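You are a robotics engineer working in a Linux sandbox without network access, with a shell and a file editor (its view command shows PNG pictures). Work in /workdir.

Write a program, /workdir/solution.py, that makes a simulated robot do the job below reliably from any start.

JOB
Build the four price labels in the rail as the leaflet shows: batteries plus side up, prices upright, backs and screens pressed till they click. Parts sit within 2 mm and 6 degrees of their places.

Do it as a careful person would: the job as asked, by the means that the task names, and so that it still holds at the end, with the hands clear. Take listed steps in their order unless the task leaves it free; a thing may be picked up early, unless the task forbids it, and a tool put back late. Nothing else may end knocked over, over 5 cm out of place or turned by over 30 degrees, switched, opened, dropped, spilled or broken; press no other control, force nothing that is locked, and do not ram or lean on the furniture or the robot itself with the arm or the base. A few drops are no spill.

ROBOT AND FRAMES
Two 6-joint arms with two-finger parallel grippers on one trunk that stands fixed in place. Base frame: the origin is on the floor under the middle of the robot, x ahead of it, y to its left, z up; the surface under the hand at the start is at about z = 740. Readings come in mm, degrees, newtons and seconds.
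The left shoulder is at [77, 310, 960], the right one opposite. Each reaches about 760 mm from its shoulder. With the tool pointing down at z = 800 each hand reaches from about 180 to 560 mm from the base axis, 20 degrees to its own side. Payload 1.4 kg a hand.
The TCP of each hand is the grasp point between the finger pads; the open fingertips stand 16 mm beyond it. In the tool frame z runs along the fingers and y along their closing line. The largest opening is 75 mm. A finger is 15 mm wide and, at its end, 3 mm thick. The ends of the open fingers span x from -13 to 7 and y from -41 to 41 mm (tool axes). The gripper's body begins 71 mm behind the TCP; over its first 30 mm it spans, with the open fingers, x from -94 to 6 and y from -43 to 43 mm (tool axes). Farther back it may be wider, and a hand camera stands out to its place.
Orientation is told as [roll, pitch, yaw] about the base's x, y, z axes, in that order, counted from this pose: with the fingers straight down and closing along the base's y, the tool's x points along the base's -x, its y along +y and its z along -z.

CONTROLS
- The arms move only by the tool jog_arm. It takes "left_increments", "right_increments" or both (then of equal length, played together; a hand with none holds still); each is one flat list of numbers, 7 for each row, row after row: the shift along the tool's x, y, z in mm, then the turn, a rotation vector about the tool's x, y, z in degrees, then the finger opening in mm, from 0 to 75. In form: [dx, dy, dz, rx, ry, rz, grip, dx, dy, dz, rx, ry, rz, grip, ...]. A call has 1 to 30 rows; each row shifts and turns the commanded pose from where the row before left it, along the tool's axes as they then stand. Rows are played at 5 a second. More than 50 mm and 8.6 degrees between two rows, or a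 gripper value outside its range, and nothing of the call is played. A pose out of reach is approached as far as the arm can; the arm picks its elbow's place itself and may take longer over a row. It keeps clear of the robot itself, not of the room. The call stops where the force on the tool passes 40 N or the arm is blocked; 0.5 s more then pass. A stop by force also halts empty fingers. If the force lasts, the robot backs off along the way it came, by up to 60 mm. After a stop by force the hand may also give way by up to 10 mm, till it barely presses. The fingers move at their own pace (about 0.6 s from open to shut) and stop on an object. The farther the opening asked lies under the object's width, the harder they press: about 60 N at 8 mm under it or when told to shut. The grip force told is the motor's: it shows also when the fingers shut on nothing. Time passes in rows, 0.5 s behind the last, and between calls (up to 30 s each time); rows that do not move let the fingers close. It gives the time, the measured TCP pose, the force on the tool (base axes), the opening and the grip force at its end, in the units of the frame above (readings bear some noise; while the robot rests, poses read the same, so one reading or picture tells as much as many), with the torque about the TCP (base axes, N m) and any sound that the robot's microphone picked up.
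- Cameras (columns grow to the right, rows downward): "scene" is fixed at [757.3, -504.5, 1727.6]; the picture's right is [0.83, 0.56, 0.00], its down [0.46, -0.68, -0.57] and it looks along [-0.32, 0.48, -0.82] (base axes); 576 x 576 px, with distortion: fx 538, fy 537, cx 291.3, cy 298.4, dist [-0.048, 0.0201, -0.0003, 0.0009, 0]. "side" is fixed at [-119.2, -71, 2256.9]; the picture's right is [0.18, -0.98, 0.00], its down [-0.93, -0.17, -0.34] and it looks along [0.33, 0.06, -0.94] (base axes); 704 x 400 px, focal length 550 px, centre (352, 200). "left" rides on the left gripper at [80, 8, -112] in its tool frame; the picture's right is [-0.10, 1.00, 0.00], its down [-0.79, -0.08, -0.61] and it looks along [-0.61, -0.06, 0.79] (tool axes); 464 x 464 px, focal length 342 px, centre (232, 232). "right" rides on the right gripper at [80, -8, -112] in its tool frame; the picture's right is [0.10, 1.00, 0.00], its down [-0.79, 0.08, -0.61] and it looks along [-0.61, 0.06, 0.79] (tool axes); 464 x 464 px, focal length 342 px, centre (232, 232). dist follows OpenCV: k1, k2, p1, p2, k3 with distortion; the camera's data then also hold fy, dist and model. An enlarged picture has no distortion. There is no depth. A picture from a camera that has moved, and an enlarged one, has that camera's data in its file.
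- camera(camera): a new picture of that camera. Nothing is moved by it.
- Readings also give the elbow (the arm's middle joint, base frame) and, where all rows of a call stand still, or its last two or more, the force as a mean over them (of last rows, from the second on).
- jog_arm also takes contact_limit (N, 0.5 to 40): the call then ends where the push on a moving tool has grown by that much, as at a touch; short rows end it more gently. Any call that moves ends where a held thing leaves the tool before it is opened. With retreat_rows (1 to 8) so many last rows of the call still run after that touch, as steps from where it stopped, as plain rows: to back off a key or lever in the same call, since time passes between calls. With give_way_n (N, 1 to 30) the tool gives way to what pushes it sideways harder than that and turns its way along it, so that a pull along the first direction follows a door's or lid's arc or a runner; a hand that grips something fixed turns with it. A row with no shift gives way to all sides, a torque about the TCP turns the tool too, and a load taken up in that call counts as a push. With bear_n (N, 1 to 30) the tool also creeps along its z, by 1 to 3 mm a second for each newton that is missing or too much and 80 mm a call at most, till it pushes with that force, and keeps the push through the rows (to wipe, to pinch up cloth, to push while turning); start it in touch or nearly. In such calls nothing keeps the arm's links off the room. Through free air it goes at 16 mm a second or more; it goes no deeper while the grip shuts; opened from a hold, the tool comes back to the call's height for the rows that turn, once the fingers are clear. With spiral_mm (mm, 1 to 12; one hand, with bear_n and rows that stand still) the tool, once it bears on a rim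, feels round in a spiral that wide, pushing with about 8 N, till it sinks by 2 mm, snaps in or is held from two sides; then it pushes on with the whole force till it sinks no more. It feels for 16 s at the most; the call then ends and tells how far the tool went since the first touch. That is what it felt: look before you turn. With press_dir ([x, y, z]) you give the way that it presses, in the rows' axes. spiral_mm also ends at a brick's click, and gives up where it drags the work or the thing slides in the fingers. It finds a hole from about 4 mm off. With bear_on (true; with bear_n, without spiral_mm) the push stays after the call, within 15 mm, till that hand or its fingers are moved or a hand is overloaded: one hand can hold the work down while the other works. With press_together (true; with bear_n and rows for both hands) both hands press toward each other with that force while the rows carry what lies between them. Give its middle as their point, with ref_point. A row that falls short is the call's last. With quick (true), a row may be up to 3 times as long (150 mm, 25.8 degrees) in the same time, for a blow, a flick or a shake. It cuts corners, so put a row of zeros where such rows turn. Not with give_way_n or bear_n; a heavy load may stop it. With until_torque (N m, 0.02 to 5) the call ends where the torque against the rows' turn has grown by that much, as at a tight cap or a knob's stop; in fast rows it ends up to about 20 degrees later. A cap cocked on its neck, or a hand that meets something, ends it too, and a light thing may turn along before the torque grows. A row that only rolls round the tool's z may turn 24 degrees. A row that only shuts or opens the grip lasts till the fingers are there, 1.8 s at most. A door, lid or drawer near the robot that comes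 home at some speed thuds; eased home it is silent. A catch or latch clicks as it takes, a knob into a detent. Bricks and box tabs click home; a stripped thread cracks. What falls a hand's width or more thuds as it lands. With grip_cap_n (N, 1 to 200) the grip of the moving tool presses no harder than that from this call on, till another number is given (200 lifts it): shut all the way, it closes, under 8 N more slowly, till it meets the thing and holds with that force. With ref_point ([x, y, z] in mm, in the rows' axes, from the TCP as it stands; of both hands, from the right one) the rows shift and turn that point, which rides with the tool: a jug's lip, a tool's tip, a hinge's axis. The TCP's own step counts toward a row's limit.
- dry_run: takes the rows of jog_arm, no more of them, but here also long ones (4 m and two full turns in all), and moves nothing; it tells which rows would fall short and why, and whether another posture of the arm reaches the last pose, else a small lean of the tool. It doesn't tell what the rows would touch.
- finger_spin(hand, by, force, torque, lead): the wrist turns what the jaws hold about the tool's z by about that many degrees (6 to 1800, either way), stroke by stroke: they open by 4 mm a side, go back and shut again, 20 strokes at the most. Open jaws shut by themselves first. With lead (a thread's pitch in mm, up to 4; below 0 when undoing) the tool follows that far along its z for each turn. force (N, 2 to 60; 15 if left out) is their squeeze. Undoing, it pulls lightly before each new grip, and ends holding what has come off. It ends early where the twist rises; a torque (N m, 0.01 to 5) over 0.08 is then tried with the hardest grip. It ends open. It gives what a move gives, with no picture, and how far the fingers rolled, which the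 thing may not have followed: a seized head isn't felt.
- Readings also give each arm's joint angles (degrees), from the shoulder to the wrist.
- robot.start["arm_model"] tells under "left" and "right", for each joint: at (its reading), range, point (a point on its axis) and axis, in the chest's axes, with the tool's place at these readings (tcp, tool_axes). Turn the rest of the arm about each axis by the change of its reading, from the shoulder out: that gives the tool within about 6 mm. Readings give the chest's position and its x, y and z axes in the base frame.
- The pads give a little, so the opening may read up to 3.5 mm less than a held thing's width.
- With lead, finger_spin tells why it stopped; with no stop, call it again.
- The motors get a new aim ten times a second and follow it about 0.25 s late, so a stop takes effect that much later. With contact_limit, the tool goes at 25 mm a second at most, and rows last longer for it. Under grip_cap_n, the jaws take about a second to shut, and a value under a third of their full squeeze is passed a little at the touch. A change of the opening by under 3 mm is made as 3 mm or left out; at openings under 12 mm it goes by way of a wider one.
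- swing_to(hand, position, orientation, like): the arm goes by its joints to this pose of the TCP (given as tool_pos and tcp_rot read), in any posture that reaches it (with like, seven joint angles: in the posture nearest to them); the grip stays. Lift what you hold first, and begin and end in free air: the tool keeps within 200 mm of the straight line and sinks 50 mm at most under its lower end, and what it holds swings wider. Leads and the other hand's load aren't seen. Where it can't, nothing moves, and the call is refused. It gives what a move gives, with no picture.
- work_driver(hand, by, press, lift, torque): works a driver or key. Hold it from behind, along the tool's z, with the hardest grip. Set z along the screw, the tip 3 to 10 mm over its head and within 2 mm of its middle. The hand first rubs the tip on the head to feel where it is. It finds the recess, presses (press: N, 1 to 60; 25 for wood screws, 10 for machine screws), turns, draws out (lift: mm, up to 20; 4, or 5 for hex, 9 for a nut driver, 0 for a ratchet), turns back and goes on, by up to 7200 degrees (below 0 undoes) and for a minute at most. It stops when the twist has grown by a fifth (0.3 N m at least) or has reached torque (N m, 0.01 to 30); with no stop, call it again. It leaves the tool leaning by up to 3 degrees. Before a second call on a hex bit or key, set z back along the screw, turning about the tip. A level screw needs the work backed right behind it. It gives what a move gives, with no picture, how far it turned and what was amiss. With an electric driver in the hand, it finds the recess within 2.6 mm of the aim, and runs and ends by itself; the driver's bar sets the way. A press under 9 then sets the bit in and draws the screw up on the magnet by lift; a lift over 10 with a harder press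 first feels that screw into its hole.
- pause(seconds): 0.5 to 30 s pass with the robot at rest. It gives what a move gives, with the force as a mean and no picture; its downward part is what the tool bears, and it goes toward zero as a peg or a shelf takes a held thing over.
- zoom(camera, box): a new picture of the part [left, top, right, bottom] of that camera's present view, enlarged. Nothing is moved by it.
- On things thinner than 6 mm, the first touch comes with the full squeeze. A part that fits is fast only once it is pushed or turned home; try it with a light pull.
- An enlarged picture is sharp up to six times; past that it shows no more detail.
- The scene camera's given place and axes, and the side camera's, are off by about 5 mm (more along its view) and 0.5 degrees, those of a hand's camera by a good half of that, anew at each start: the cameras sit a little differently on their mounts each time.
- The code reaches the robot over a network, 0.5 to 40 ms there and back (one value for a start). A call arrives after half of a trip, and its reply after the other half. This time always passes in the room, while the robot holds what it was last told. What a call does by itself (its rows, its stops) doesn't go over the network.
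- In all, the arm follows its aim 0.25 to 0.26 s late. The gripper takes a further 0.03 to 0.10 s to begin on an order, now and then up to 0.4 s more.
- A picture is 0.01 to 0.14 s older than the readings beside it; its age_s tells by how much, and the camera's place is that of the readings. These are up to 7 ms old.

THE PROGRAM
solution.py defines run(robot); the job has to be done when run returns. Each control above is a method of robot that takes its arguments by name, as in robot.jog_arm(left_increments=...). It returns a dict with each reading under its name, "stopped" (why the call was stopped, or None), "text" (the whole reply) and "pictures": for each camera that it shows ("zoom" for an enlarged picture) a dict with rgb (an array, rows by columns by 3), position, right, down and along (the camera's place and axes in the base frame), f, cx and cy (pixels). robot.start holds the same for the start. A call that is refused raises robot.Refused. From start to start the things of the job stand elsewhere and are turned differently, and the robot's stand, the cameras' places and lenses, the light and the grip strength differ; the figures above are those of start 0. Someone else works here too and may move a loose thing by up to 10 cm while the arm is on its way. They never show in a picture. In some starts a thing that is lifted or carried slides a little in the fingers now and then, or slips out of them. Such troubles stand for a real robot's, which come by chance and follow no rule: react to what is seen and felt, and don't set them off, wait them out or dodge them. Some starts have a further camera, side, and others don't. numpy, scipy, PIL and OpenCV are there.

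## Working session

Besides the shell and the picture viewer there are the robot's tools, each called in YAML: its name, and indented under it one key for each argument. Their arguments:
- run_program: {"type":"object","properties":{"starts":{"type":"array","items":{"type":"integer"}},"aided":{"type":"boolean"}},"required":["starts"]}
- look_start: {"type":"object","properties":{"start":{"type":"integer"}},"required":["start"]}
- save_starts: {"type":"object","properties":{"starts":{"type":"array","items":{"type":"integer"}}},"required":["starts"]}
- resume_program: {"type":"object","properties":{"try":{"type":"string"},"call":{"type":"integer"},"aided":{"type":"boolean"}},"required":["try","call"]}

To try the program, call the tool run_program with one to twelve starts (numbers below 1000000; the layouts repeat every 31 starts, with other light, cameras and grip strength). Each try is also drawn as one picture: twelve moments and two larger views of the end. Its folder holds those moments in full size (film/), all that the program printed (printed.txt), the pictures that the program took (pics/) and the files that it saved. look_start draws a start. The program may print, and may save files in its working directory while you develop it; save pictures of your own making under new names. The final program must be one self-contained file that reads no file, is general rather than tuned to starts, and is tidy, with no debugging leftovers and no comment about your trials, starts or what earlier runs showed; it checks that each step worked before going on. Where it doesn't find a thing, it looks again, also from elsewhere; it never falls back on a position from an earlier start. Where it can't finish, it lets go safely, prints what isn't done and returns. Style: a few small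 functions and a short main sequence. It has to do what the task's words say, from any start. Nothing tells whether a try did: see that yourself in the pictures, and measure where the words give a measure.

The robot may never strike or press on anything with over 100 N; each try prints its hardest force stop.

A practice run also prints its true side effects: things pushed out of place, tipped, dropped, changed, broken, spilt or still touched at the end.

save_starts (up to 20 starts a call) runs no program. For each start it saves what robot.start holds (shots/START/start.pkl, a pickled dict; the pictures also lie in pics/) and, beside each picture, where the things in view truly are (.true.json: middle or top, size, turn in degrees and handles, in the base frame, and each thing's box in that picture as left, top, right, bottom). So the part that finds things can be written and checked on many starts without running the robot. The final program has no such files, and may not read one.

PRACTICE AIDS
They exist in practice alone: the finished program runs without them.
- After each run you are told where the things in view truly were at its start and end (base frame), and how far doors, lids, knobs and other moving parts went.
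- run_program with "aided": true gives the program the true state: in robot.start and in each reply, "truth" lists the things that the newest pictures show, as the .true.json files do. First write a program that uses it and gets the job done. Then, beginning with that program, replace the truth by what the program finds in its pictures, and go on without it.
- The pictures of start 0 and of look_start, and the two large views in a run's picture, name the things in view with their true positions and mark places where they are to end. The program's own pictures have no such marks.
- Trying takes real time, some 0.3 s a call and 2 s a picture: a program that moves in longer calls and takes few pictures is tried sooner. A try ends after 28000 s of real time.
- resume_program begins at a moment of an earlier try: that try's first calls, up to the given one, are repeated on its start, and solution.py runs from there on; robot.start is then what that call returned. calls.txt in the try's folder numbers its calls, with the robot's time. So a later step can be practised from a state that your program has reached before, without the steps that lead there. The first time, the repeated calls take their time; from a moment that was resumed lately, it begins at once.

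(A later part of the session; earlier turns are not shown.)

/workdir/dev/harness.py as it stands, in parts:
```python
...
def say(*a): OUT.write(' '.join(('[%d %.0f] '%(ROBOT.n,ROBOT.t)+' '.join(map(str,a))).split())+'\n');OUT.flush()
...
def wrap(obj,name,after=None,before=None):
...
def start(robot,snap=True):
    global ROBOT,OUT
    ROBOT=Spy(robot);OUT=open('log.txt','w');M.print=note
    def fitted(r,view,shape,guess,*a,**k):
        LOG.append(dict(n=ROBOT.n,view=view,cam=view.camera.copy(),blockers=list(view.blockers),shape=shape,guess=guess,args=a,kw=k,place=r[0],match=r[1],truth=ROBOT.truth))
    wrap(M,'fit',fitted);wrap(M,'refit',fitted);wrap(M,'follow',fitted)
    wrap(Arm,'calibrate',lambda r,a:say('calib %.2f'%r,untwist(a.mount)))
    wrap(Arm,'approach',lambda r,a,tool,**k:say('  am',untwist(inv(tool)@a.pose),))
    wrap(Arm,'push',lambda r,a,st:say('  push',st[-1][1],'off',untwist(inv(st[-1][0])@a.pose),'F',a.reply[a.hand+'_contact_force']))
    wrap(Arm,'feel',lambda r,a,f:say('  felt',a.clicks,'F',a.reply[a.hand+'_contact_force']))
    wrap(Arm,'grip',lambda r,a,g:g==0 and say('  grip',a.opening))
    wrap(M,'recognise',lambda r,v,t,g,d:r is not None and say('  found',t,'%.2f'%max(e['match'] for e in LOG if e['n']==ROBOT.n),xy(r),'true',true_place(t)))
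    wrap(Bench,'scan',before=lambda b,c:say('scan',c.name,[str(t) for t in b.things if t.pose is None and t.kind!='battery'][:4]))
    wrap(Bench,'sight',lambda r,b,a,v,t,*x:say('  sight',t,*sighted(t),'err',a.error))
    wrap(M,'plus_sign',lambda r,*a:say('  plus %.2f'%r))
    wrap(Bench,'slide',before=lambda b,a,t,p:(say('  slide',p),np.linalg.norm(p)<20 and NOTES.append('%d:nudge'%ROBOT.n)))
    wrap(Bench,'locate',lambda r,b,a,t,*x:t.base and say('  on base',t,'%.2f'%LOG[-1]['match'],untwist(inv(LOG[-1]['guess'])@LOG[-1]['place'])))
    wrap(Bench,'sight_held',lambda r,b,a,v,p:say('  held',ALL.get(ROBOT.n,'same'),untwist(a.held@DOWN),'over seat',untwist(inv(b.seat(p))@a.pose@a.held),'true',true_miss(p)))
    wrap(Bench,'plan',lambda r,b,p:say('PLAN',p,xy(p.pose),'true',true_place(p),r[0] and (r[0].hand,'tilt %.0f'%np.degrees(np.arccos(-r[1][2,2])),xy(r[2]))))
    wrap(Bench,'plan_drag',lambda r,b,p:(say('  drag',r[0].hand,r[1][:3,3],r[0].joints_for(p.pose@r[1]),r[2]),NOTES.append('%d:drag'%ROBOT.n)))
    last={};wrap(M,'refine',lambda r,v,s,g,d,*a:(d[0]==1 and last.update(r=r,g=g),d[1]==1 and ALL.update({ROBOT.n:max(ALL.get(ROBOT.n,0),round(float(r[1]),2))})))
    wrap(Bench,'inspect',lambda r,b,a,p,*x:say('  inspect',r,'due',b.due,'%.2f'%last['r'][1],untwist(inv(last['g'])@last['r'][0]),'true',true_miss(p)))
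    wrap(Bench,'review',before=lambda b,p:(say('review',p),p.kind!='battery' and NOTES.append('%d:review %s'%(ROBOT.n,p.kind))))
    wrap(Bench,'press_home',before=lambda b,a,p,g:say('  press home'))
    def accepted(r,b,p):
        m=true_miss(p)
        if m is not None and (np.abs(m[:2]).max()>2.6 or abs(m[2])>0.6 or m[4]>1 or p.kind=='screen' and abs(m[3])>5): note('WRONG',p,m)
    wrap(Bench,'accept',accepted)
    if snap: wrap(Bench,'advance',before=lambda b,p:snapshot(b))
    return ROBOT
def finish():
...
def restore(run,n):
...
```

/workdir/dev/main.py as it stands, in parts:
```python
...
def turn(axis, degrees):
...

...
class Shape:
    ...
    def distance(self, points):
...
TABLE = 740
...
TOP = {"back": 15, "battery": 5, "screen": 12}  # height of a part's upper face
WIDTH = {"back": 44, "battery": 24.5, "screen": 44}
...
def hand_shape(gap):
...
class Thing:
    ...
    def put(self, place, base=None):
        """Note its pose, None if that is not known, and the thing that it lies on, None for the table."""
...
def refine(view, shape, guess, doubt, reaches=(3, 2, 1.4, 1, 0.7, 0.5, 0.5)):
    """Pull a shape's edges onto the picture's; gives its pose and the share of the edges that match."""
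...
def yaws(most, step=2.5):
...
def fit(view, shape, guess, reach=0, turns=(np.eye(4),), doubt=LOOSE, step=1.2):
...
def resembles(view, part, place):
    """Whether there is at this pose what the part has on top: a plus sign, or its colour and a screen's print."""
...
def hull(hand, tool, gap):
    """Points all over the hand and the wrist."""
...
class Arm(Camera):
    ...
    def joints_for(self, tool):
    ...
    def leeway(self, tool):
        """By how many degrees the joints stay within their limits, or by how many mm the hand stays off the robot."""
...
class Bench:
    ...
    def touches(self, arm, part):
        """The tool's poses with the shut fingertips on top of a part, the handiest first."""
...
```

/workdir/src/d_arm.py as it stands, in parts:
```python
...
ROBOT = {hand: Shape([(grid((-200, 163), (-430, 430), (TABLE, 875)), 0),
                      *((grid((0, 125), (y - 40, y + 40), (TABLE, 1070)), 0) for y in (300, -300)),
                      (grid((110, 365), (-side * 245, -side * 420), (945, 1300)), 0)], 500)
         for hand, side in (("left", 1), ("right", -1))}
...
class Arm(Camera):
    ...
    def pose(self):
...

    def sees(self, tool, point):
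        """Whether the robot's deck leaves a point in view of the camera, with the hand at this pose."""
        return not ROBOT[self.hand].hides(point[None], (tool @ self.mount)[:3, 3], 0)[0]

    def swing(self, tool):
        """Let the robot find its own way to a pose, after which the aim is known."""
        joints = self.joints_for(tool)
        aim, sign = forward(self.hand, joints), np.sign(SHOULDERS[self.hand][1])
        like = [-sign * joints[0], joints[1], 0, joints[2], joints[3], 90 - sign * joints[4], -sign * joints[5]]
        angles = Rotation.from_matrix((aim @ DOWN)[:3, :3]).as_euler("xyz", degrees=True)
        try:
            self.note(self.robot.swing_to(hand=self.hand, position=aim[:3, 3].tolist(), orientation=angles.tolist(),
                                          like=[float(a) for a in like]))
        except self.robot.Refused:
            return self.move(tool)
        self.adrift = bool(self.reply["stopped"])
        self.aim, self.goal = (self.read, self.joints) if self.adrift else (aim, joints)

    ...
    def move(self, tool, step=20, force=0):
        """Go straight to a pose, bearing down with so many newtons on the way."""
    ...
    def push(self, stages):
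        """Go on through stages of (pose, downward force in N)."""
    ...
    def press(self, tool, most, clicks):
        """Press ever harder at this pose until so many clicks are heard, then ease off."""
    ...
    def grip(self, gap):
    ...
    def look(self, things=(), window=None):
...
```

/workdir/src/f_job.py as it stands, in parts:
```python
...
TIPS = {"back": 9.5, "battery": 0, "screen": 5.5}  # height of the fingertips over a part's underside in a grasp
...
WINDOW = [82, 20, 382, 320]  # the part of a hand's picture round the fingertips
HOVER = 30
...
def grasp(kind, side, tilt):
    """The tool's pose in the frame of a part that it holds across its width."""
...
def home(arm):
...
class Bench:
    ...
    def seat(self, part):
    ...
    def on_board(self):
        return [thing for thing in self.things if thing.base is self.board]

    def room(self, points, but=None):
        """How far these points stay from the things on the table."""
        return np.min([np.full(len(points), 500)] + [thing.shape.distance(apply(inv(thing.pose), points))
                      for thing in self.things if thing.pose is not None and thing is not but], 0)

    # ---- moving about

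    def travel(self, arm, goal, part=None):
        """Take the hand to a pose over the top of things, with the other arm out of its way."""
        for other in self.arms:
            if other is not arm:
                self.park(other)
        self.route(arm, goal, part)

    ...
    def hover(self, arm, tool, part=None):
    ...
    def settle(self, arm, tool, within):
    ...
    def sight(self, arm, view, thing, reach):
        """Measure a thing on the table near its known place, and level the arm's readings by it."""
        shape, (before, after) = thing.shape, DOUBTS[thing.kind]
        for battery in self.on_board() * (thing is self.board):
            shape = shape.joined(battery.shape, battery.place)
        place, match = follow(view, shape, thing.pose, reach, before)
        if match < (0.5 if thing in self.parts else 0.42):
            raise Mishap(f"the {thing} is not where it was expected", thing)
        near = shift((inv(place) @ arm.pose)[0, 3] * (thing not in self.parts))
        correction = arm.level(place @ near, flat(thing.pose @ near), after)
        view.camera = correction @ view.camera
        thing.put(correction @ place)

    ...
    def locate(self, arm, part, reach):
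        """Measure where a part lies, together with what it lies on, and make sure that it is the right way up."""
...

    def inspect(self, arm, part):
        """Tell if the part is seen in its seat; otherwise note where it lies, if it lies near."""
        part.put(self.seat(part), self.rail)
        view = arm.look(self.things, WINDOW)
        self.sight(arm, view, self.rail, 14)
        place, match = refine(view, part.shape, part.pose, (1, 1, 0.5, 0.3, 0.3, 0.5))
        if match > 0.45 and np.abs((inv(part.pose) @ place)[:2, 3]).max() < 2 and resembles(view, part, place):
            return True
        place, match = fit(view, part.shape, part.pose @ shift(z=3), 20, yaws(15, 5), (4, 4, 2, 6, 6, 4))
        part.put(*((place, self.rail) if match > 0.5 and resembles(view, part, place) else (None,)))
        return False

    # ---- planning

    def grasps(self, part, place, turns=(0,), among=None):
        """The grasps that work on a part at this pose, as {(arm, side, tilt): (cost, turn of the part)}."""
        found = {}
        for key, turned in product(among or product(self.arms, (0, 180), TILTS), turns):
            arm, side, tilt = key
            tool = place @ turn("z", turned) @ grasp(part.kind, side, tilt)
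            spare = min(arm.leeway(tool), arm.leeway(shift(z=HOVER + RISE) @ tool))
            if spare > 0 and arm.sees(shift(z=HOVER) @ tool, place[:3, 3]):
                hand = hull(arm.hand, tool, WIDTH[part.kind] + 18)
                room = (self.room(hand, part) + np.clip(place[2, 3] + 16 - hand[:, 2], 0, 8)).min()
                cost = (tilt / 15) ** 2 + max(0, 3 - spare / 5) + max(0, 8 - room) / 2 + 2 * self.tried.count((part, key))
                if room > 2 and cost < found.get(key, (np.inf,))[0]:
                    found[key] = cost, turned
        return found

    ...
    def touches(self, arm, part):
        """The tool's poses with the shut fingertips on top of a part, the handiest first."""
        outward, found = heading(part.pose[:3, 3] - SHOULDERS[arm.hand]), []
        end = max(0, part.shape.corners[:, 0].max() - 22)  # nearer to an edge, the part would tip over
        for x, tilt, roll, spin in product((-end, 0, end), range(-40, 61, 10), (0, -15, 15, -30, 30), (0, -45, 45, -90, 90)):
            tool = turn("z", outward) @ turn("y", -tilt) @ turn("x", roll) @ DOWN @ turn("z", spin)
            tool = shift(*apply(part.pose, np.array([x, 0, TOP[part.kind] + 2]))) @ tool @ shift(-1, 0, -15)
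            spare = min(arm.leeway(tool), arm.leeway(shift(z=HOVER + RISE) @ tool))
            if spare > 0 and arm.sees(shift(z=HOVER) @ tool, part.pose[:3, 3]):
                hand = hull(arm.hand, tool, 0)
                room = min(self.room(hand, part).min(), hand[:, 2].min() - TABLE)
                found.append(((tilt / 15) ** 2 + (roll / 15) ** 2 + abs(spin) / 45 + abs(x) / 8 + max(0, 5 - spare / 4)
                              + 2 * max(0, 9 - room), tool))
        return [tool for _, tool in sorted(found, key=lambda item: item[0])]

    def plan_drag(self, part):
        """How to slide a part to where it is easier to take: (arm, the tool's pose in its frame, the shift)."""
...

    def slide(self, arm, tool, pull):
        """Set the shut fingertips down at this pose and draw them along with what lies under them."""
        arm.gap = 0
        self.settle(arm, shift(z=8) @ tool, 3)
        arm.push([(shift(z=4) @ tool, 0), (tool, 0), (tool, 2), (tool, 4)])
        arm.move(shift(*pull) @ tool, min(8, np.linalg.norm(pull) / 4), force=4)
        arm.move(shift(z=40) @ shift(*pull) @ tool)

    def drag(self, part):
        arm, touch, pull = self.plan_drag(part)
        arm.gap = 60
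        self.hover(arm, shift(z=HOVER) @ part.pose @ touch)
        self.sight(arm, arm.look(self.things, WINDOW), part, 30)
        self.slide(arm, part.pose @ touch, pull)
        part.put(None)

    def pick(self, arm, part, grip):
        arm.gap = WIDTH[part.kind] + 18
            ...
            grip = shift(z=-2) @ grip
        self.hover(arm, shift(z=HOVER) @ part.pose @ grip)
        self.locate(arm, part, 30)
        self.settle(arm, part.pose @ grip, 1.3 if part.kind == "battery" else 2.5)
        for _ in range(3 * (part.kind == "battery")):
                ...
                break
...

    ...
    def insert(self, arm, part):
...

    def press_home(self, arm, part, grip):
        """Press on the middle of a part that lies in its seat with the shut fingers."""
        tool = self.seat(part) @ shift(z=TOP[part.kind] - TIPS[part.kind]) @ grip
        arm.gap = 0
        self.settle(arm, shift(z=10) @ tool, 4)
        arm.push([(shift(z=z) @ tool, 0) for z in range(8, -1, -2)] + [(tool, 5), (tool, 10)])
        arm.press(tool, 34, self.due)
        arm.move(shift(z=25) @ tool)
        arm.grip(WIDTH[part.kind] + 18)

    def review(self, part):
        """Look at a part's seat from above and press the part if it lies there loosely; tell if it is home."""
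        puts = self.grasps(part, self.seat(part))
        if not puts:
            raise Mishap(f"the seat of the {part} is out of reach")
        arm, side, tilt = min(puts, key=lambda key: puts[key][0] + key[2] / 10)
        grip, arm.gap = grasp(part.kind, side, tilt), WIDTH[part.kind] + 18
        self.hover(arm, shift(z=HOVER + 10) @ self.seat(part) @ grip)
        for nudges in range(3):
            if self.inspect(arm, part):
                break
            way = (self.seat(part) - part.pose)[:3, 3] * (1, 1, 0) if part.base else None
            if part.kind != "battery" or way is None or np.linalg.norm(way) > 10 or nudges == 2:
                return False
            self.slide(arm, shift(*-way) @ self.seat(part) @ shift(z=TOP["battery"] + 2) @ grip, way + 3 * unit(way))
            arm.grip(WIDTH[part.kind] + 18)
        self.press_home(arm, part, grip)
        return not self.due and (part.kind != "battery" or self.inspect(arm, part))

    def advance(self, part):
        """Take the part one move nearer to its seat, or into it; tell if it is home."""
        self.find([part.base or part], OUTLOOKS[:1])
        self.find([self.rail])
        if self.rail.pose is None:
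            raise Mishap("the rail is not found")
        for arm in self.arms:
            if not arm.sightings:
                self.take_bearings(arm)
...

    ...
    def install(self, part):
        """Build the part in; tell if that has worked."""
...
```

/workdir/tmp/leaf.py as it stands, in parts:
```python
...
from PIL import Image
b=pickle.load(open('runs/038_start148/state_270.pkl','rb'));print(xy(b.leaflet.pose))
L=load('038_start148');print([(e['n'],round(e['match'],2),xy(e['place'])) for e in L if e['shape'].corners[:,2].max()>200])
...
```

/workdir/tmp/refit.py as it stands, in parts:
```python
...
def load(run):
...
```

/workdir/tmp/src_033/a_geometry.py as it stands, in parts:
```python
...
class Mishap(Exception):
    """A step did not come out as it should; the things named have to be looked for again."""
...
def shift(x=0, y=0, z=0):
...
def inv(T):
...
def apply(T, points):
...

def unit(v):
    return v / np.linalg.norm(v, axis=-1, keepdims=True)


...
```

```bash
cd /workdir && python - <<'EOF'
def sub(f,a,b):
    s=open(f).read();assert s.count(a)==1,(f,a,s.count(a));open(f,'w').write(s.replace(a,b))
def between(f,a,b,new):
    s=open(f).read();i=s.index(a);j=s.index(b,i);open(f,'w').write(s[:i]+new+s[j:])
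f='src/d_arm.py'
between(f,'    def sees(self','    def swing(','')
f='src/f_job.py'
between(f,'    def room(self','    # ---- moving about','''    def room(self, points, but=None):
        """How far these points stay from the things on the table; the leaflet is known only roughly."""
        return np.min([np.full(len(points), 500)]
                      + [thing.shape.distance(apply(inv(thing.pose), points)) - 10 * (thing is self.leaflet)
                         for thing in self.things if thing.pose is not None and thing is not but], 0)

    def in_view(self, arm, tool, part, place):
        """Whether the camera of a hand that hovers over this pose has a clear line to a part's place."""
        line = np.linspace((shift(z=HOVER) @ tool @ arm.mount)[:3, 3], place[:3, 3] + (0, 0, 15), 12)
        return min(ROBOT[arm.hand].distance(line).min(), self.room(line, part).min()) > 0

''')
sub(f,'arm.sees(shift(z=HOVER) @ tool, place[:3, 3])','self.in_view(arm, tool, part, place)')
sub(f,'arm.sees(shift(z=HOVER) @ tool, part.pose[:3, 3])','self.in_view(arm, tool, part, part.pose)')
sub(f,'''        if match < (0.5 if thing in self.parts else 0.42):
''','''        if match < 0.42 or thing in self.parts and (match < 0.5 or apart(place, thing.pose) > reach + 8):
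''')
between(f,'    def inspect(self','    # ---- planning','''    def close_in(self, arm, part, grip):
        """Hover over a part and locate it, once more if it turns out to lie well off to one side."""
        for _ in range(2):
            self.hover(arm, shift(z=HOVER) @ part.pose @ grip)
            self.locate(arm, part, 30)
            if apart(arm.pose, part.pose @ grip) < 15:
                return

    def inspect(self, arm, part):
        """Note where the part lies if it is seen in or near its seat; gives its distance from the seat."""
        part.put(self.seat(part), self.rail)
        view = arm.look(self.things, WINDOW)
        self.sight(arm, view, self.rail, 14)
        place, match = refine(view, part.shape, part.pose, (1, 1, 0.5, 0.3, 0.3, 0.5))
        if match < 0.45 or not resembles(view, part, place):
            place, match = fit(view, part.shape, part.pose @ shift(z=2), 20, yaws(15, 5), (4, 4, 2, 6, 6, 4))
        if match < 0.45 or not resembles(view, part, place):
            part.put(None)
            return np.inf
        part.put(place, self.rail)
        return apart(place, self.seat(part))

''')
between(f,'    def slide(self','    def pick(','''    def slide(self, arm, tool, pull):
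        """Set the shut fingertips down at this pose and draw them along with what lies under them."""
        arm.gap = 0
        self.settle(arm, shift(z=8) @ tool, 3)
        arm.push([(shift(z=4) @ tool, 0), (tool, 0), (tool, 3), (tool, 6), (tool, 8)])
        arm.move(shift(*pull) @ tool, min(8, np.linalg.norm(pull) / 4), force=8)
        arm.move(shift(z=30) @ shift(*pull) @ tool)

    def drag(self, part):
        arm, touch, pull = self.plan_drag(part)
        arm.gap = 60
        self.close_in(arm, part, touch)
        self.slide(arm, part.pose @ touch, pull)
        part.put(None)

''')
sub(f,'''        self.hover(arm, shift(z=HOVER) @ part.pose @ grip)
        self.locate(arm, part, 30)
        self.settle(arm, part.pose @ grip, 1.3 if''','''        self.close_in(arm, part, grip)
        self.settle(arm, part.pose @ grip, 1.3 if''')
between(f,'    def press_home(self','    def advance(','''    def press_home(self, arm, part, grip):
        """Press with the shut fingers on a back or screen that lies in its seat; tell if it has clicked."""
        if self.inspect(arm, part) > 2:
            return False
        tool = self.seat(part) @ shift(z=TOP[part.kind] - TIPS[part.kind]) @ grip
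        arm.gap = 0
        self.settle(arm, shift(z=10) @ tool, 4)
        arm.push([(shift(z=z) @ tool, 0) for z in range(8, -1, -2)] + [(tool, 5), (tool, 10)])
        arm.press(tool, 34, self.due)
        arm.move(shift(z=25) @ tool)
        return not self.due

    def rub_home(self, arm, part, grip):
        """Rub a battery toward the middle of its clips, so that it lies flat; tell if it is then seen there."""
        off = self.inspect(arm, part)
        for _ in range(3):
            if off > 10:
                return False
            way = (self.seat(part) - part.pose)[:3, 3] * (1, 1, 0) + 1e-6
            self.slide(arm, shift(*-way) @ self.seat(part) @ shift(z=TOP["battery"]) @ grip, way + 2 * unit(way))
            arm.grip(WIDTH[part.kind] + 18)
            off = self.inspect(arm, part)
            if off < 0.9:
                break
        return off < 1.5 and not self.due

    def review(self, part):
        """Look at a part's seat from above and press the part if it lies there; tell if it is home."""
        puts = self.grasps(part, self.seat(part))
        if not puts:
            raise Mishap(f"the seat of the {part} is out of reach")
        arm, side, tilt = min(puts, key=lambda key: puts[key][0] + key[2] / 10)
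        grip, arm.gap = grasp(part.kind, side, tilt), WIDTH[part.kind] + 18
        self.hover(arm, shift(z=HOVER + 10) @ self.seat(part) @ grip)
        return (self.rub_home if part.kind == "battery" else self.press_home)(arm, part, grip)

''')
f='src/a_geometry.py'
sub(f,'''def unit(v):''','''def apart(one, other):
    """The distance between two poses, seen from above."""
    return np.linalg.norm((one - other)[:2, 3])


def unit(v):''')
f='dev/harness.py'
sub(f,'''say('  inspect',r,'due\'''','''say('  inspect','%.1f'%r,'due\'''')
sub(f,'''np.linalg.norm(p)<20 and NOTES''','''4<np.linalg.norm(p)<20 and NOTES''')
sub(f,'''    wrap(Bench,'press_home',before=lambda b,a,p,g:say('  press home'))
''','')
open(f,'a').write('''def resume(robot,run,n,count=1,prep=None):
    robot=start(robot,False)
    try:
        b=restore(run,n);todo=[p for p in b.parts if p in b.things][:count]
        b.clicks-=todo[0].kind!='battery'
        if prep: prep(b,todo[0])
        print([b.install(p) for p in todo])
    except Exception: traceback.print_exc(file=OUT);NOTES.insert(0,'CRASH '+traceback.format_exc()[-200:])
    finish()
''')
EOF
./build.sh; cat > dev/res.sh <<'EOF'
#!/bin/bash
# res.sh RUN N COUNT [extra python]: solution.py that resumes from a saved state
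cat > /workdir/solution.py <<PY
import sys; sys.path.insert(0,'/workdir/dev')
import harness
from harness import *
prep=None
$4
def run(robot):
    harness.resume(robot,'$1',$2,$3,prep)
    print(''.join(l[:130]+'\n' for l in open('log.txt') if any(k in l for k in ('inspect','!!','slide','push','PLAN','reply'))))
PY
EOF
chmod +x dev/res.sh; dev/res.sh 037_start150 211 1; ls runs/037_start150/state_2*
```

```text
runs/037_start150/state_211.pkl
runs/037_start150/state_215.pkl
runs/037_start150/state_228.pkl
runs/037_start150/state_247.pkl
runs/037_start150/state_25.pkl
runs/037_start150/state_270.pkl
runs/037_start150/state_290.pkl
```

resume_program:
  try: "037_start150"
  call: 211
  aided: true

```text
start 150: the program ran to its end; ended at 424 s after 10 calls; force stops 0; side effects: none; picture: runs/039_start150/film.png
truly, at the start (base frame, mm): label rail middle [421.0, -58.0, 751.0], turned -90.0 degrees; coin battery middle [559.0, 31.0, 759.0], turned -95.0 degrees; coin battery middle [554.0, -29.0, 759.0], turned -95.0 degrees; coin battery middle [548.0, -89.0, 759.0], turned -95.0 degrees; coin battery middle [542.0, -148.0, 759.0], turned -95.0 degrees; green label back middle [471.0, 207.0, 751.0], turned -12.0 degrees; green label screen middle [263.0, -174.0, 746.0], turned 84.0 degrees; white label back middle [451.0, 458.0, 751.0], turned 127.0 degrees; white label screen middle [522.0, -419.0, 746.0], turned 56.0 degrees; red label back middle [362.0, 209.0, 751.0], turned -70.0 degrees; red label screen middle [395.0, -397.0, 746.0], turned -8.0 degrees; yellow label back middle [468.0, 294.0, 751.0], turned 18.0 degrees; yellow label screen middle [323.0, -498.0, 746.0], turned 136.0 degrees; battery board middle [551.0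, -59.0, 748.0], turned -95.0 degrees
truly, at the end (base frame, mm): label rail middle [421.0, -58.0, 751.0], turned -90.0 degrees; coin battery middle [422.0, 92.0, 774.0], turned -135.0 degrees; coin battery middle [421.0, -12.0, 774.0], turned -14.0 degrees; coin battery middle [421.0, -110.0, 775.0], turned -135.0 degrees; coin battery middle [421.0, -202.0, 774.0], turned -120.0 degrees; green label back middle [421.0, 92.0, 767.0], turned -90.0 degrees; green label screen middle [263.0, -174.0, 746.0], turned 84.0 degrees; white label back middle [421.0, -12.0, 767.0], turned 90.0 degrees; white label screen middle [522.0, -419.0, 746.0], turned 56.0 degrees; red label back middle [421.0, -110.0, 767.0], turned -90.0 degrees; red label screen middle [395.0, -397.0, 746.0], turned -8.0 degrees; yellow label back middle [421.0, -202.0, 767.0], turned 90.0 degrees; yellow label screen middle [323.0, -498.0, 746.0], turned 136.0 degrees; battery board middle [550.0, -59.0, 748.0], turned -96.0 degrees; leaflet middle [718.0, -45.0, 873.0], turned -85.0 degrees
[True]
 | 2 pictures, 265 s
[215 415] inspect 1.0 due 0 0.88 [ 0.2 1. 0.1 -0. -0. 0. ] true [ 0. 1. 0. -31. 6.]

[215 415] slide [-3. 0.7 0. ]

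[217 420] push 8 off [-1.3 -0.6 0.3 0.1 0.3 0.4] F [1.8, -0.8, 12.6]

[221 424] inspect 0.6 due 0 0.80 [-0.1 0.6 0. 0. 0. 0. ] true [ 0. 0. 0. -30. 0.]
```

```bash
cd /workdir && sed -i "s/l\[:130\]+'\\\\n'/l[:130].rstrip()+'\\\\n'/" dev/res.sh && dev/res.sh 038_start126 136 1; tail -2 solution.py
```

```text
    harness.resume(robot,'038_start126',136,1,prep)
    print(''.join(l[:130].rstrip()+'\n' for l in open('log.txt') if any(k in l for k in ('inspect','!!','slide','push','PLAN','reply'))))
```

resume_program:
  try: "038_start126"
  call: 136
  aided: true

```text
start 126: the program ran to its end; ended at 272 s after 10 calls; force stops 0; side effects: none; picture: runs/040_start126/film.png
truly, at the start (base frame, mm): label rail middle [421.0, 92.0, 751.0], turned -90.0 degrees; coin battery middle [501.0, 118.0, 759.0], turned -84.0 degrees; coin battery middle [507.0, 58.0, 759.0], turned -84.0 degrees; coin battery middle [514.0, -2.0, 759.0], turned -84.0 degrees; coin battery middle [521.0, -61.0, 759.0], turned -84.0 degrees; green label back middle [313.0, 577.0, 751.0], turned 114.0 degrees; green label screen middle [500.0, -184.0, 746.0], turned 24.0 degrees; white label back middle [508.0, 277.0, 751.0], turned -76.0 degrees; white label screen middle [307.0, -87.0, 746.0], turned 108.0 degrees; red label back middle [281.0, 224.0, 751.0], turned -127.0 degrees; red label screen middle [364.0, -340.0, 746.0], turned 56.0 degrees; yellow label back middle [440.0, 441.0, 751.0], turned 16.0 degrees; yellow label screen middle [326.0, -223.0, 746.0], turned 130.0 degrees; battery board middle [511.0, 28.0, 748.0], turned -84.0 degrees; leaflet middle [698.0, 90.0, 873.0], turned -81.0 degrees
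truly, at the end (base frame, mm): label rail middle [421.0, 92.0, 751.0], turned -90.0 degrees; coin battery middle [420.0, 242.0, 774.0], turned 134.0 degrees; coin battery middle [507.0, 58.0, 759.0], turned -83.0 degrees; coin battery middle [514.0, -2.0, 759.0], turned -83.0 degrees; coin battery middle [521.0, -61.0, 759.0], turned -83.0 degrees; green label back middle [421.0, 242.0, 767.0], turned -91.0 degrees; green label screen middle [500.0, -184.0, 746.0], turned 24.0 degrees; white label back middle [421.0, 138.0, 767.0], turned -91.0 degrees; white label screen middle [307.0, -87.0, 746.0], turned 108.0 degrees; red label back middle [421.0, 40.0, 767.0], turned 90.0 degrees; red label screen middle [364.0, -340.0, 746.0], turned 56.0 degrees; yellow label back middle [421.0, -52.0, 767.0], turned -91.0 degrees; yellow label screen middle [326.0, -223.0, 746.0], turned 130.0 degrees; battery board middle [510.0, 28.0, 748.0], turned -83.0 degrees; leaflet middle [698.0, 90.0, 873.0], turned -81.0 degrees; end cap middle [393.0, -607.0, 754.0], turned 0.0 degrees
[True]
146:WRONG green battery [   0.   -1.    0. -136.    3.] | 2 pictures, 172 s
[140 262] inspect 1.0 due 0 0.94 [ 0.4 -0.9 0. 0. -0. -0. ] true [ 0. -1. 1. -136. 2.]
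[140 262] slide [2.8 1. 0. ]
[142 267] push 8 off [-1.5 0.8 -0.7 -0.3 0. 0.4] F [-0.2, 0.8, 11.1]
[146 272] inspect 0.8 due 0 0.88 [ 0.4 -0.7 0. -0. 0. 0. ] true [ 0. -1. 0. -136. 3.]
[146 272] !! WRONG green label's battery [ 0. -1. 0. -136. 3.]
```

```bash
cd /workdir && dev/res.sh 038_start129 284 1
```

```text
(no output)
```

resume_program:
  try: "038_start129"
  call: 284
  aided: true

```text
start 129: the program ran to its end; ended at 616 s after 33 calls; force stops 0; side effects: none; picture: runs/041_start129/film.png
truly, at the start (base frame, mm): label rail middle [471.0, -108.0, 751.0], turned -90.0 degrees; coin battery middle [565.0, 12.0, 759.0], turned -87.0 degrees; coin battery middle [568.0, -48.0, 759.0], turned -87.0 degrees; coin battery middle [570.0, -108.0, 759.0], turned -87.0 degrees; coin battery middle [573.0, -168.0, 759.0], turned -87.0 degrees; green label back middle [558.0, 204.0, 751.0], turned 171.0 degrees; green label screen middle [578.0, -288.0, 746.0], turned -121.0 degrees; white label back middle [456.0, 298.0, 751.0], turned 72.0 degrees; white label screen middle [338.0, -355.0, 746.0], turned 134.0 degrees; red label back middle [328.0, -93.0, 751.0], turned -97.0 degrees; red label screen middle [329.0, -483.0, 746.0], turned -33.0 degrees; yellow label back middle [448.0, 181.0, 751.0], turned -145.0 degrees; yellow label screen middle [682.0, -490.0, 746.0], turned 100.0 degrees; battery board middle [569.0, -78.0, 748.0], turned -87.0 degrees
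truly, at the end (base frame, mm): label rail middle [471.0, -108.0, 751.0], turned -90.0 degrees; coin battery middle [471.0, 42.0, 774.0], turned -119.0 degrees; coin battery middle [471.0, -62.0, 774.0], turned -16.0 degrees; coin battery middle [470.0, -160.0, 774.0], turned -13.0 degrees; coin battery middle [471.0, -252.0, 774.0], turned -79.0 degrees; green label back middle [471.0, 42.0, 767.0], turned 90.0 degrees; green label screen middle [471.0, 42.0, 777.0], turned -90.0 degrees; white label back middle [471.0, -62.0, 767.0], turned -90.0 degrees; white label screen middle [471.0, -62.0, 777.0], turned -90.0 degrees; red label back middle [471.0, -160.0, 767.0], turned -90.0 degrees; red label screen middle [471.0, -160.0, 777.0], turned -91.0 degrees; yellow label back middle [471.0, -252.0, 767.0], turned 89.0 degrees; yellow label screen middle [471.0, -252.0, 777.0], turned -91.0 degrees; battery board middle [570.0, -78.0, 748.0], turned -87.0 degrees; leaflet middle [772.0, -89.0, 873.0], turned -98.0 degrees
[True]
284:drag; 287:yellow screen is not where it was expected.; 289:drag | 10 pictures, 413 s
[284 552] PLAN yellow label's screen [ 676.1 -489.7 740. 100.2] true [([682.0, -490.0, 746.0], 100.0, 0)] None
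[287 559] !! Mishap: the yellow label's screen is not where it was expected.
[289 559] PLAN yellow label's screen [ 662.6 -546.1 740. 101.6] true [([669.0, -546.0, 746.0], 102.0, 0)] None
[292 567] slide [-107.2 90. 0. ]
[294 572] push 8 off [-0.4 -4.4 0.4 0.5 0.3 0.3] F [-7.6, 3.7, 12.3]
[298 578] PLAN yellow label's screen [ 556.8 -474.1 740. 97.9] true [([563.0, -474.0, 746.0], 98.0, 0)] ('right', 'tilt 20', None)
[312 611] push 3 off [-0.2 -0. -0.6 -0.3 0.7 0.9] F [0.3, -0.1, 7.0]
[313 612] reply ['heard: snap']
[313 612] push 10 off [-2.1 -0.7 1.1 -0.1 0.3 1. ] F [2.1, 0.0, 13.1]
[314 613] push 0 off [-0.3 0. 0.5 -0.2 0.8 0.9] F [-0.6, -0.8, 3.2]
```

```bash
cd /workdir && dev/res.sh 038_start148 270 1
```

```text
(no output)
```

resume_program:
  try: "038_start148"
  call: 270
  aided: true

```text
start 148: the program ran to its end; ended at 777 s after 124 calls; force stops 0; side effects: none; picture: runs/042_start148/film.png
truly, at the start (base frame, mm): label rail middle [451.0, -102.0, 751.0], turned 98.0 degrees; coin battery middle [559.0, -17.0, 759.0], turned -87.0 degrees; coin battery middle [562.0, -77.0, 759.0], turned -87.0 degrees; coin battery middle [565.0, -137.0, 759.0], turned -87.0 degrees; coin battery middle [568.0, -197.0, 759.0], turned -87.0 degrees; green label back middle [534.0, 376.0, 751.0], turned -164.0 degrees; green label screen middle [258.0, -234.0, 746.0], turned 67.0 degrees; white label back middle [665.0, 223.0, 751.0], turned 15.0 degrees; white label screen middle [758.0, -382.0, 746.0], turned -2.0 degrees; red label back middle [374.0, 205.0, 751.0], turned -43.0 degrees; red label screen middle [440.0, -395.0, 746.0], turned -164.0 degrees; yellow label back middle [544.0, 194.0, 751.0], turned -158.0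 degrees; yellow label screen middle [501.0, -528.0, 746.0], turned 29.0 degrees; battery board middle [563.0, -107.0, 748.0], turned -87.0 degrees
truly, at the end (base frame, mm): label rail middle [451.0, -102.0, 751.0], turned 98.0 degrees; coin battery middle [432.0, 41.0, 774.0], turned -128.0 degrees; coin battery middle [444.0, -50.0, 774.0], turned -8.0 degrees; coin battery middle [457.0, -147.0, 774.0], turned 7.0 degrees; coin battery middle [471.0, -250.0, 774.0], turned 68.0 degrees; green label back middle [471.0, -250.0, 767.0], turned -83.0 degrees; green label screen middle [471.0, -250.0, 777.0], turned 97.0 degrees; white label back middle [457.0, -147.0, 767.0], turned -82.0 degrees; white label screen middle [749.0, -380.0, 746.0], turned -3.0 degrees; red label back middle [444.0, -50.0, 767.0], turned -83.0 degrees; red label screen middle [440.0, -395.0, 746.0], turned -164.0 degrees; yellow label back middle [432.0, 41.0, 767.0], turned 97.0 degrees; yellow label screen middle [501.0, -528.0, 746.0], turned 29.0 degrees; battery board middle [562.0, -107.0, 748.0], turned -88.0 degrees; leaflet middle [760.0, -89.0, 873.0], turned -86.0 degrees
ded p
[294 591] PLAN white label's screen [ 768.4 -379.8 740.5 -3. ] true [([756.0, -382.0, 746.0], -3.0, 0)] None
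[299 601] slide [-137.9 24.3 0. ]
[302 608] push 8 off [-0.7 -4.3 1.6 0.5 0. 0.2] F [-8.5, 1.9, 9.7]
[307 614] PLAN white label's screen [ 765.1 -378.7 740. -3.4] true [([756.0, -382.0, 746.0], -3.0, 0)] None
[310 621] slide [-137.9 24.3 0. ]
[312 626] push 8 off [-0.7 -4. 2.4 0.3 0.1 0.1] F [-3.4, 0.2, 10.1]
[317 632] PLAN white label's screen [ 764.3 -378.7 740. -3.4] true [([755.0, -381.0, 746.0], -3.0, 0)] None
[321 641] slide [-137.9 24.3 0. ]
[323 646] push 8 off [-1. -2.7 1.7 0.3 0.1 0.2] F [-5.5, 1.8, 9.1]
[328 652] PLAN white label's screen [ 764.4 -378.6 740. -3.4] true [([755.0, -381.0, 746.0], -3.0, 0)] None
[331 659] slide [-137.9 24.3 0. ]
[333 664] push 8 off [-1.2 -3.7 1.4 0.5 0.1 0.2] F [-5.4, 0.6, 10.7]
[338 670] PLAN white label's screen [ 764.5 -378.5 740. -3.4] true [([755.0, -381.0, 746.0], -3.0, 0)] None
[342 679] slide [-137.9 24.3 0. ]
[344 684] push 8 off [-0.4 -2.8 2.1 0.2 -0.2 0.2] F [-9.9, 2.1, 10.8]
[349 690] PLAN white label's screen [ 764.3 -378.5 740. -3.5] true [([755.0, -381.0, 746.0], -3.0, 0)] None
[352 697] slide [-137.9 24.3 0. ]
[355 705] reply stopped in row 5 (right hand): the arm was blocked (hand on something outside); the commanded pose is now the meas
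[355 705] !! Mishap: the right arm stopped in row 5 (right hand): the arm was blocked (hand on something outside); the commanded p
[358 708] PLAN white label's screen [ 765.8 -379.1 741.3 -3.4] true [([753.0, -381.0, 746.0], -3.0, 0)] None
[361 714] slide [-137.9 24.3 0. ]
[363 719] reply stopped in row 5 (right hand): the arm was blocked (hand on something outside); the commanded pose is now the meas
[363 719] !! Mishap: the right arm stopped in row 5 (right hand): the arm was blocked (hand on something outside); the commanded p
[366 723] PLAN white label's screen [ 763.1 -378.9 739.5 -3.5] true [([750.0, -381.0, 746.0], -3.0, 0)] None
[369 728] slide [-137.9 24.3 0. ]
[371 733] push 8 off [-0.4 -3.2 1.7 0.2 0. 0.3] F [-11.2, 1.9, 11.5]
[376 738] PLAN white label's screen [ 758.9 -377.7 740. -3.8] true [([749.0, -381.0, 746.0], -3.0, 0)] None
[380 748] slide [-137.9 24.3 0. ]
[382 753] push 8 off [-2.2 -4.5 1.8 0.4 0.2 0.4] F [-11.6, 1.9, 11.7]
[387 759] PLAN white label's screen [ 758.7 -377.6 740. -3.8] true [([749.0, -381.0, 746.0], -3.0, 0)] None
[390 766] slide [-137.9 24.3 0. ]
[392 771] push 8 off [-2.1 -3. 1. 0.6 0. 0.3] F [-6.9, 1.2, 10.4]
```

```bash
cd /workdir && cat > tmp/far.py <<'EOF'
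import sys,pickle,glob;sys.path[:0]=['dev','tmp']
from harness import *
b=pickle.load(open('runs/038_start148/state_270.pkl','rb'));p=b.parts[9];a=b.arms[1]
for x in (768,758,748,738,728,700):
    p.put(shift(x,-379,TABLE)@turn('z',-3))
    for T in b.touches(a,p)[:2]:
        H=apply(T,hand_shape(0).points);S=hand_shape(0).solid[:,0];W=hull(a.hand,T,0)[len(H):]
        print(x,'at',apply(inv(p.pose),apply(T,np.array([1,0,15.]))),'tilt %.0f'%np.degrees(np.arccos(-T[2,2])),a.joints_for(T),'leeway %.0f'%a.leeway(T),'low',[round(H[S==k,2].min()-TABLE) for k in range(6)],round(W[:,2].min()-TABLE),'room',round(b.room(hull(a.hand,T,0),p).min()))
EOF
python tmp/far.py; ls runs/042_start148/film | tr '\n' ' '; grep -m2 "blocked" runs/042_start148/log.txt | cut -c1-400
```

```text
768 at [-0.  0. 14.] tilt 52 [ -6.9  75.4  53.3   1.2 -15.5 -91.2] leeway 13 low [12, 14, 20, 25, 12, 61] 60 room 12
768 at [-22.  -0.  14.] tilt 50 [-11.4  71.6  62.2  -4.   -4.   85.9] leeway 22 low [14, 11, 25, 20, 14, 80] 59 room 53
758 at [ 0.  0. 14.] tilt 52 [-6.3 72.5 59.4 -2.3 15.  89.2] leeway 19 low [14, 12, 25, 20, 12, 61] 60 room 10
758 at [ 0.  0. 14.] tilt 50 [-11.3  74.8  55.4  -0.4  -3.8  86. ] leeway 15 low [14, 11, 25, 20, 14, 80] 59 room 43
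748 at [-22.   0.  14.] tilt 40 [ -2.2  70.1  57.3  12.3   2.8 -87.6] leeway 17 low [12, 14, 23, 27, 32, 96] 77 room 9
748 at [-22.   0.  14.] tilt 40 [-11.6  70.4  56.7  12.7  -3.3  85.2] leeway 17 low [14, 12, 27, 23, 32, 96] 77 room 57
738 at [-22.   0.  14.] tilt 40 [ -2.2  67.4  62.9   9.4   2.8 -87.5] leeway 23 low [12, 14, 23, 27, 32, 96] 77 room 18
738 at [-22.   0.  14.] tilt 40 [-11.8  67.7  62.3   9.8  -3.4  85.1] leeway 22 low [14, 12, 27, 23, 32, 96] 77 room 59
728 at [-0.  0. 14.] tilt 40 [-11.7  71.   55.5  13.3  -3.2  85.3] leeway 15 low [14, 12, 27, 23, 32, 96] 77 room 58
728 at [-0.  0. 14.] tilt 42 [-6.6 68.8 59.1 11.8 15.1 89.2] leeway 19 low [13, 12, 27, 23, 30, 75] 78 room 30
700 at [-22.  -0.  14.] tilt 30 [ -2.5  64.   63.5  22.2   2.3 -87. ] leeway 23 low [12, 13, 26, 29, 50, 111] 93 room 33
700 at [-22.  -0.  14.] tilt 30 [-12.4  64.3  62.9  22.5  -2.7  84.5] leeway 23 low [13, 12, 29, 26, 50, 111] 93 room 45
00_0s.png 01_50s.png 02_80s.png 03_117s.png 04_162s.png 05_235s.png 06_302s.png 07_425s.png 08_530s.png 09_652s.png 10_728s.png 11_777s.png [291 588] reply stopped in row 5 (right hand): the arm was blocked (hand on something outside); the commanded pose is now the measured one []
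[291 588] !! Mishap: the right arm stopped in row 5 (right hand): the arm was blocked (hand on something outside); the commanded pose is now the measured one.
```

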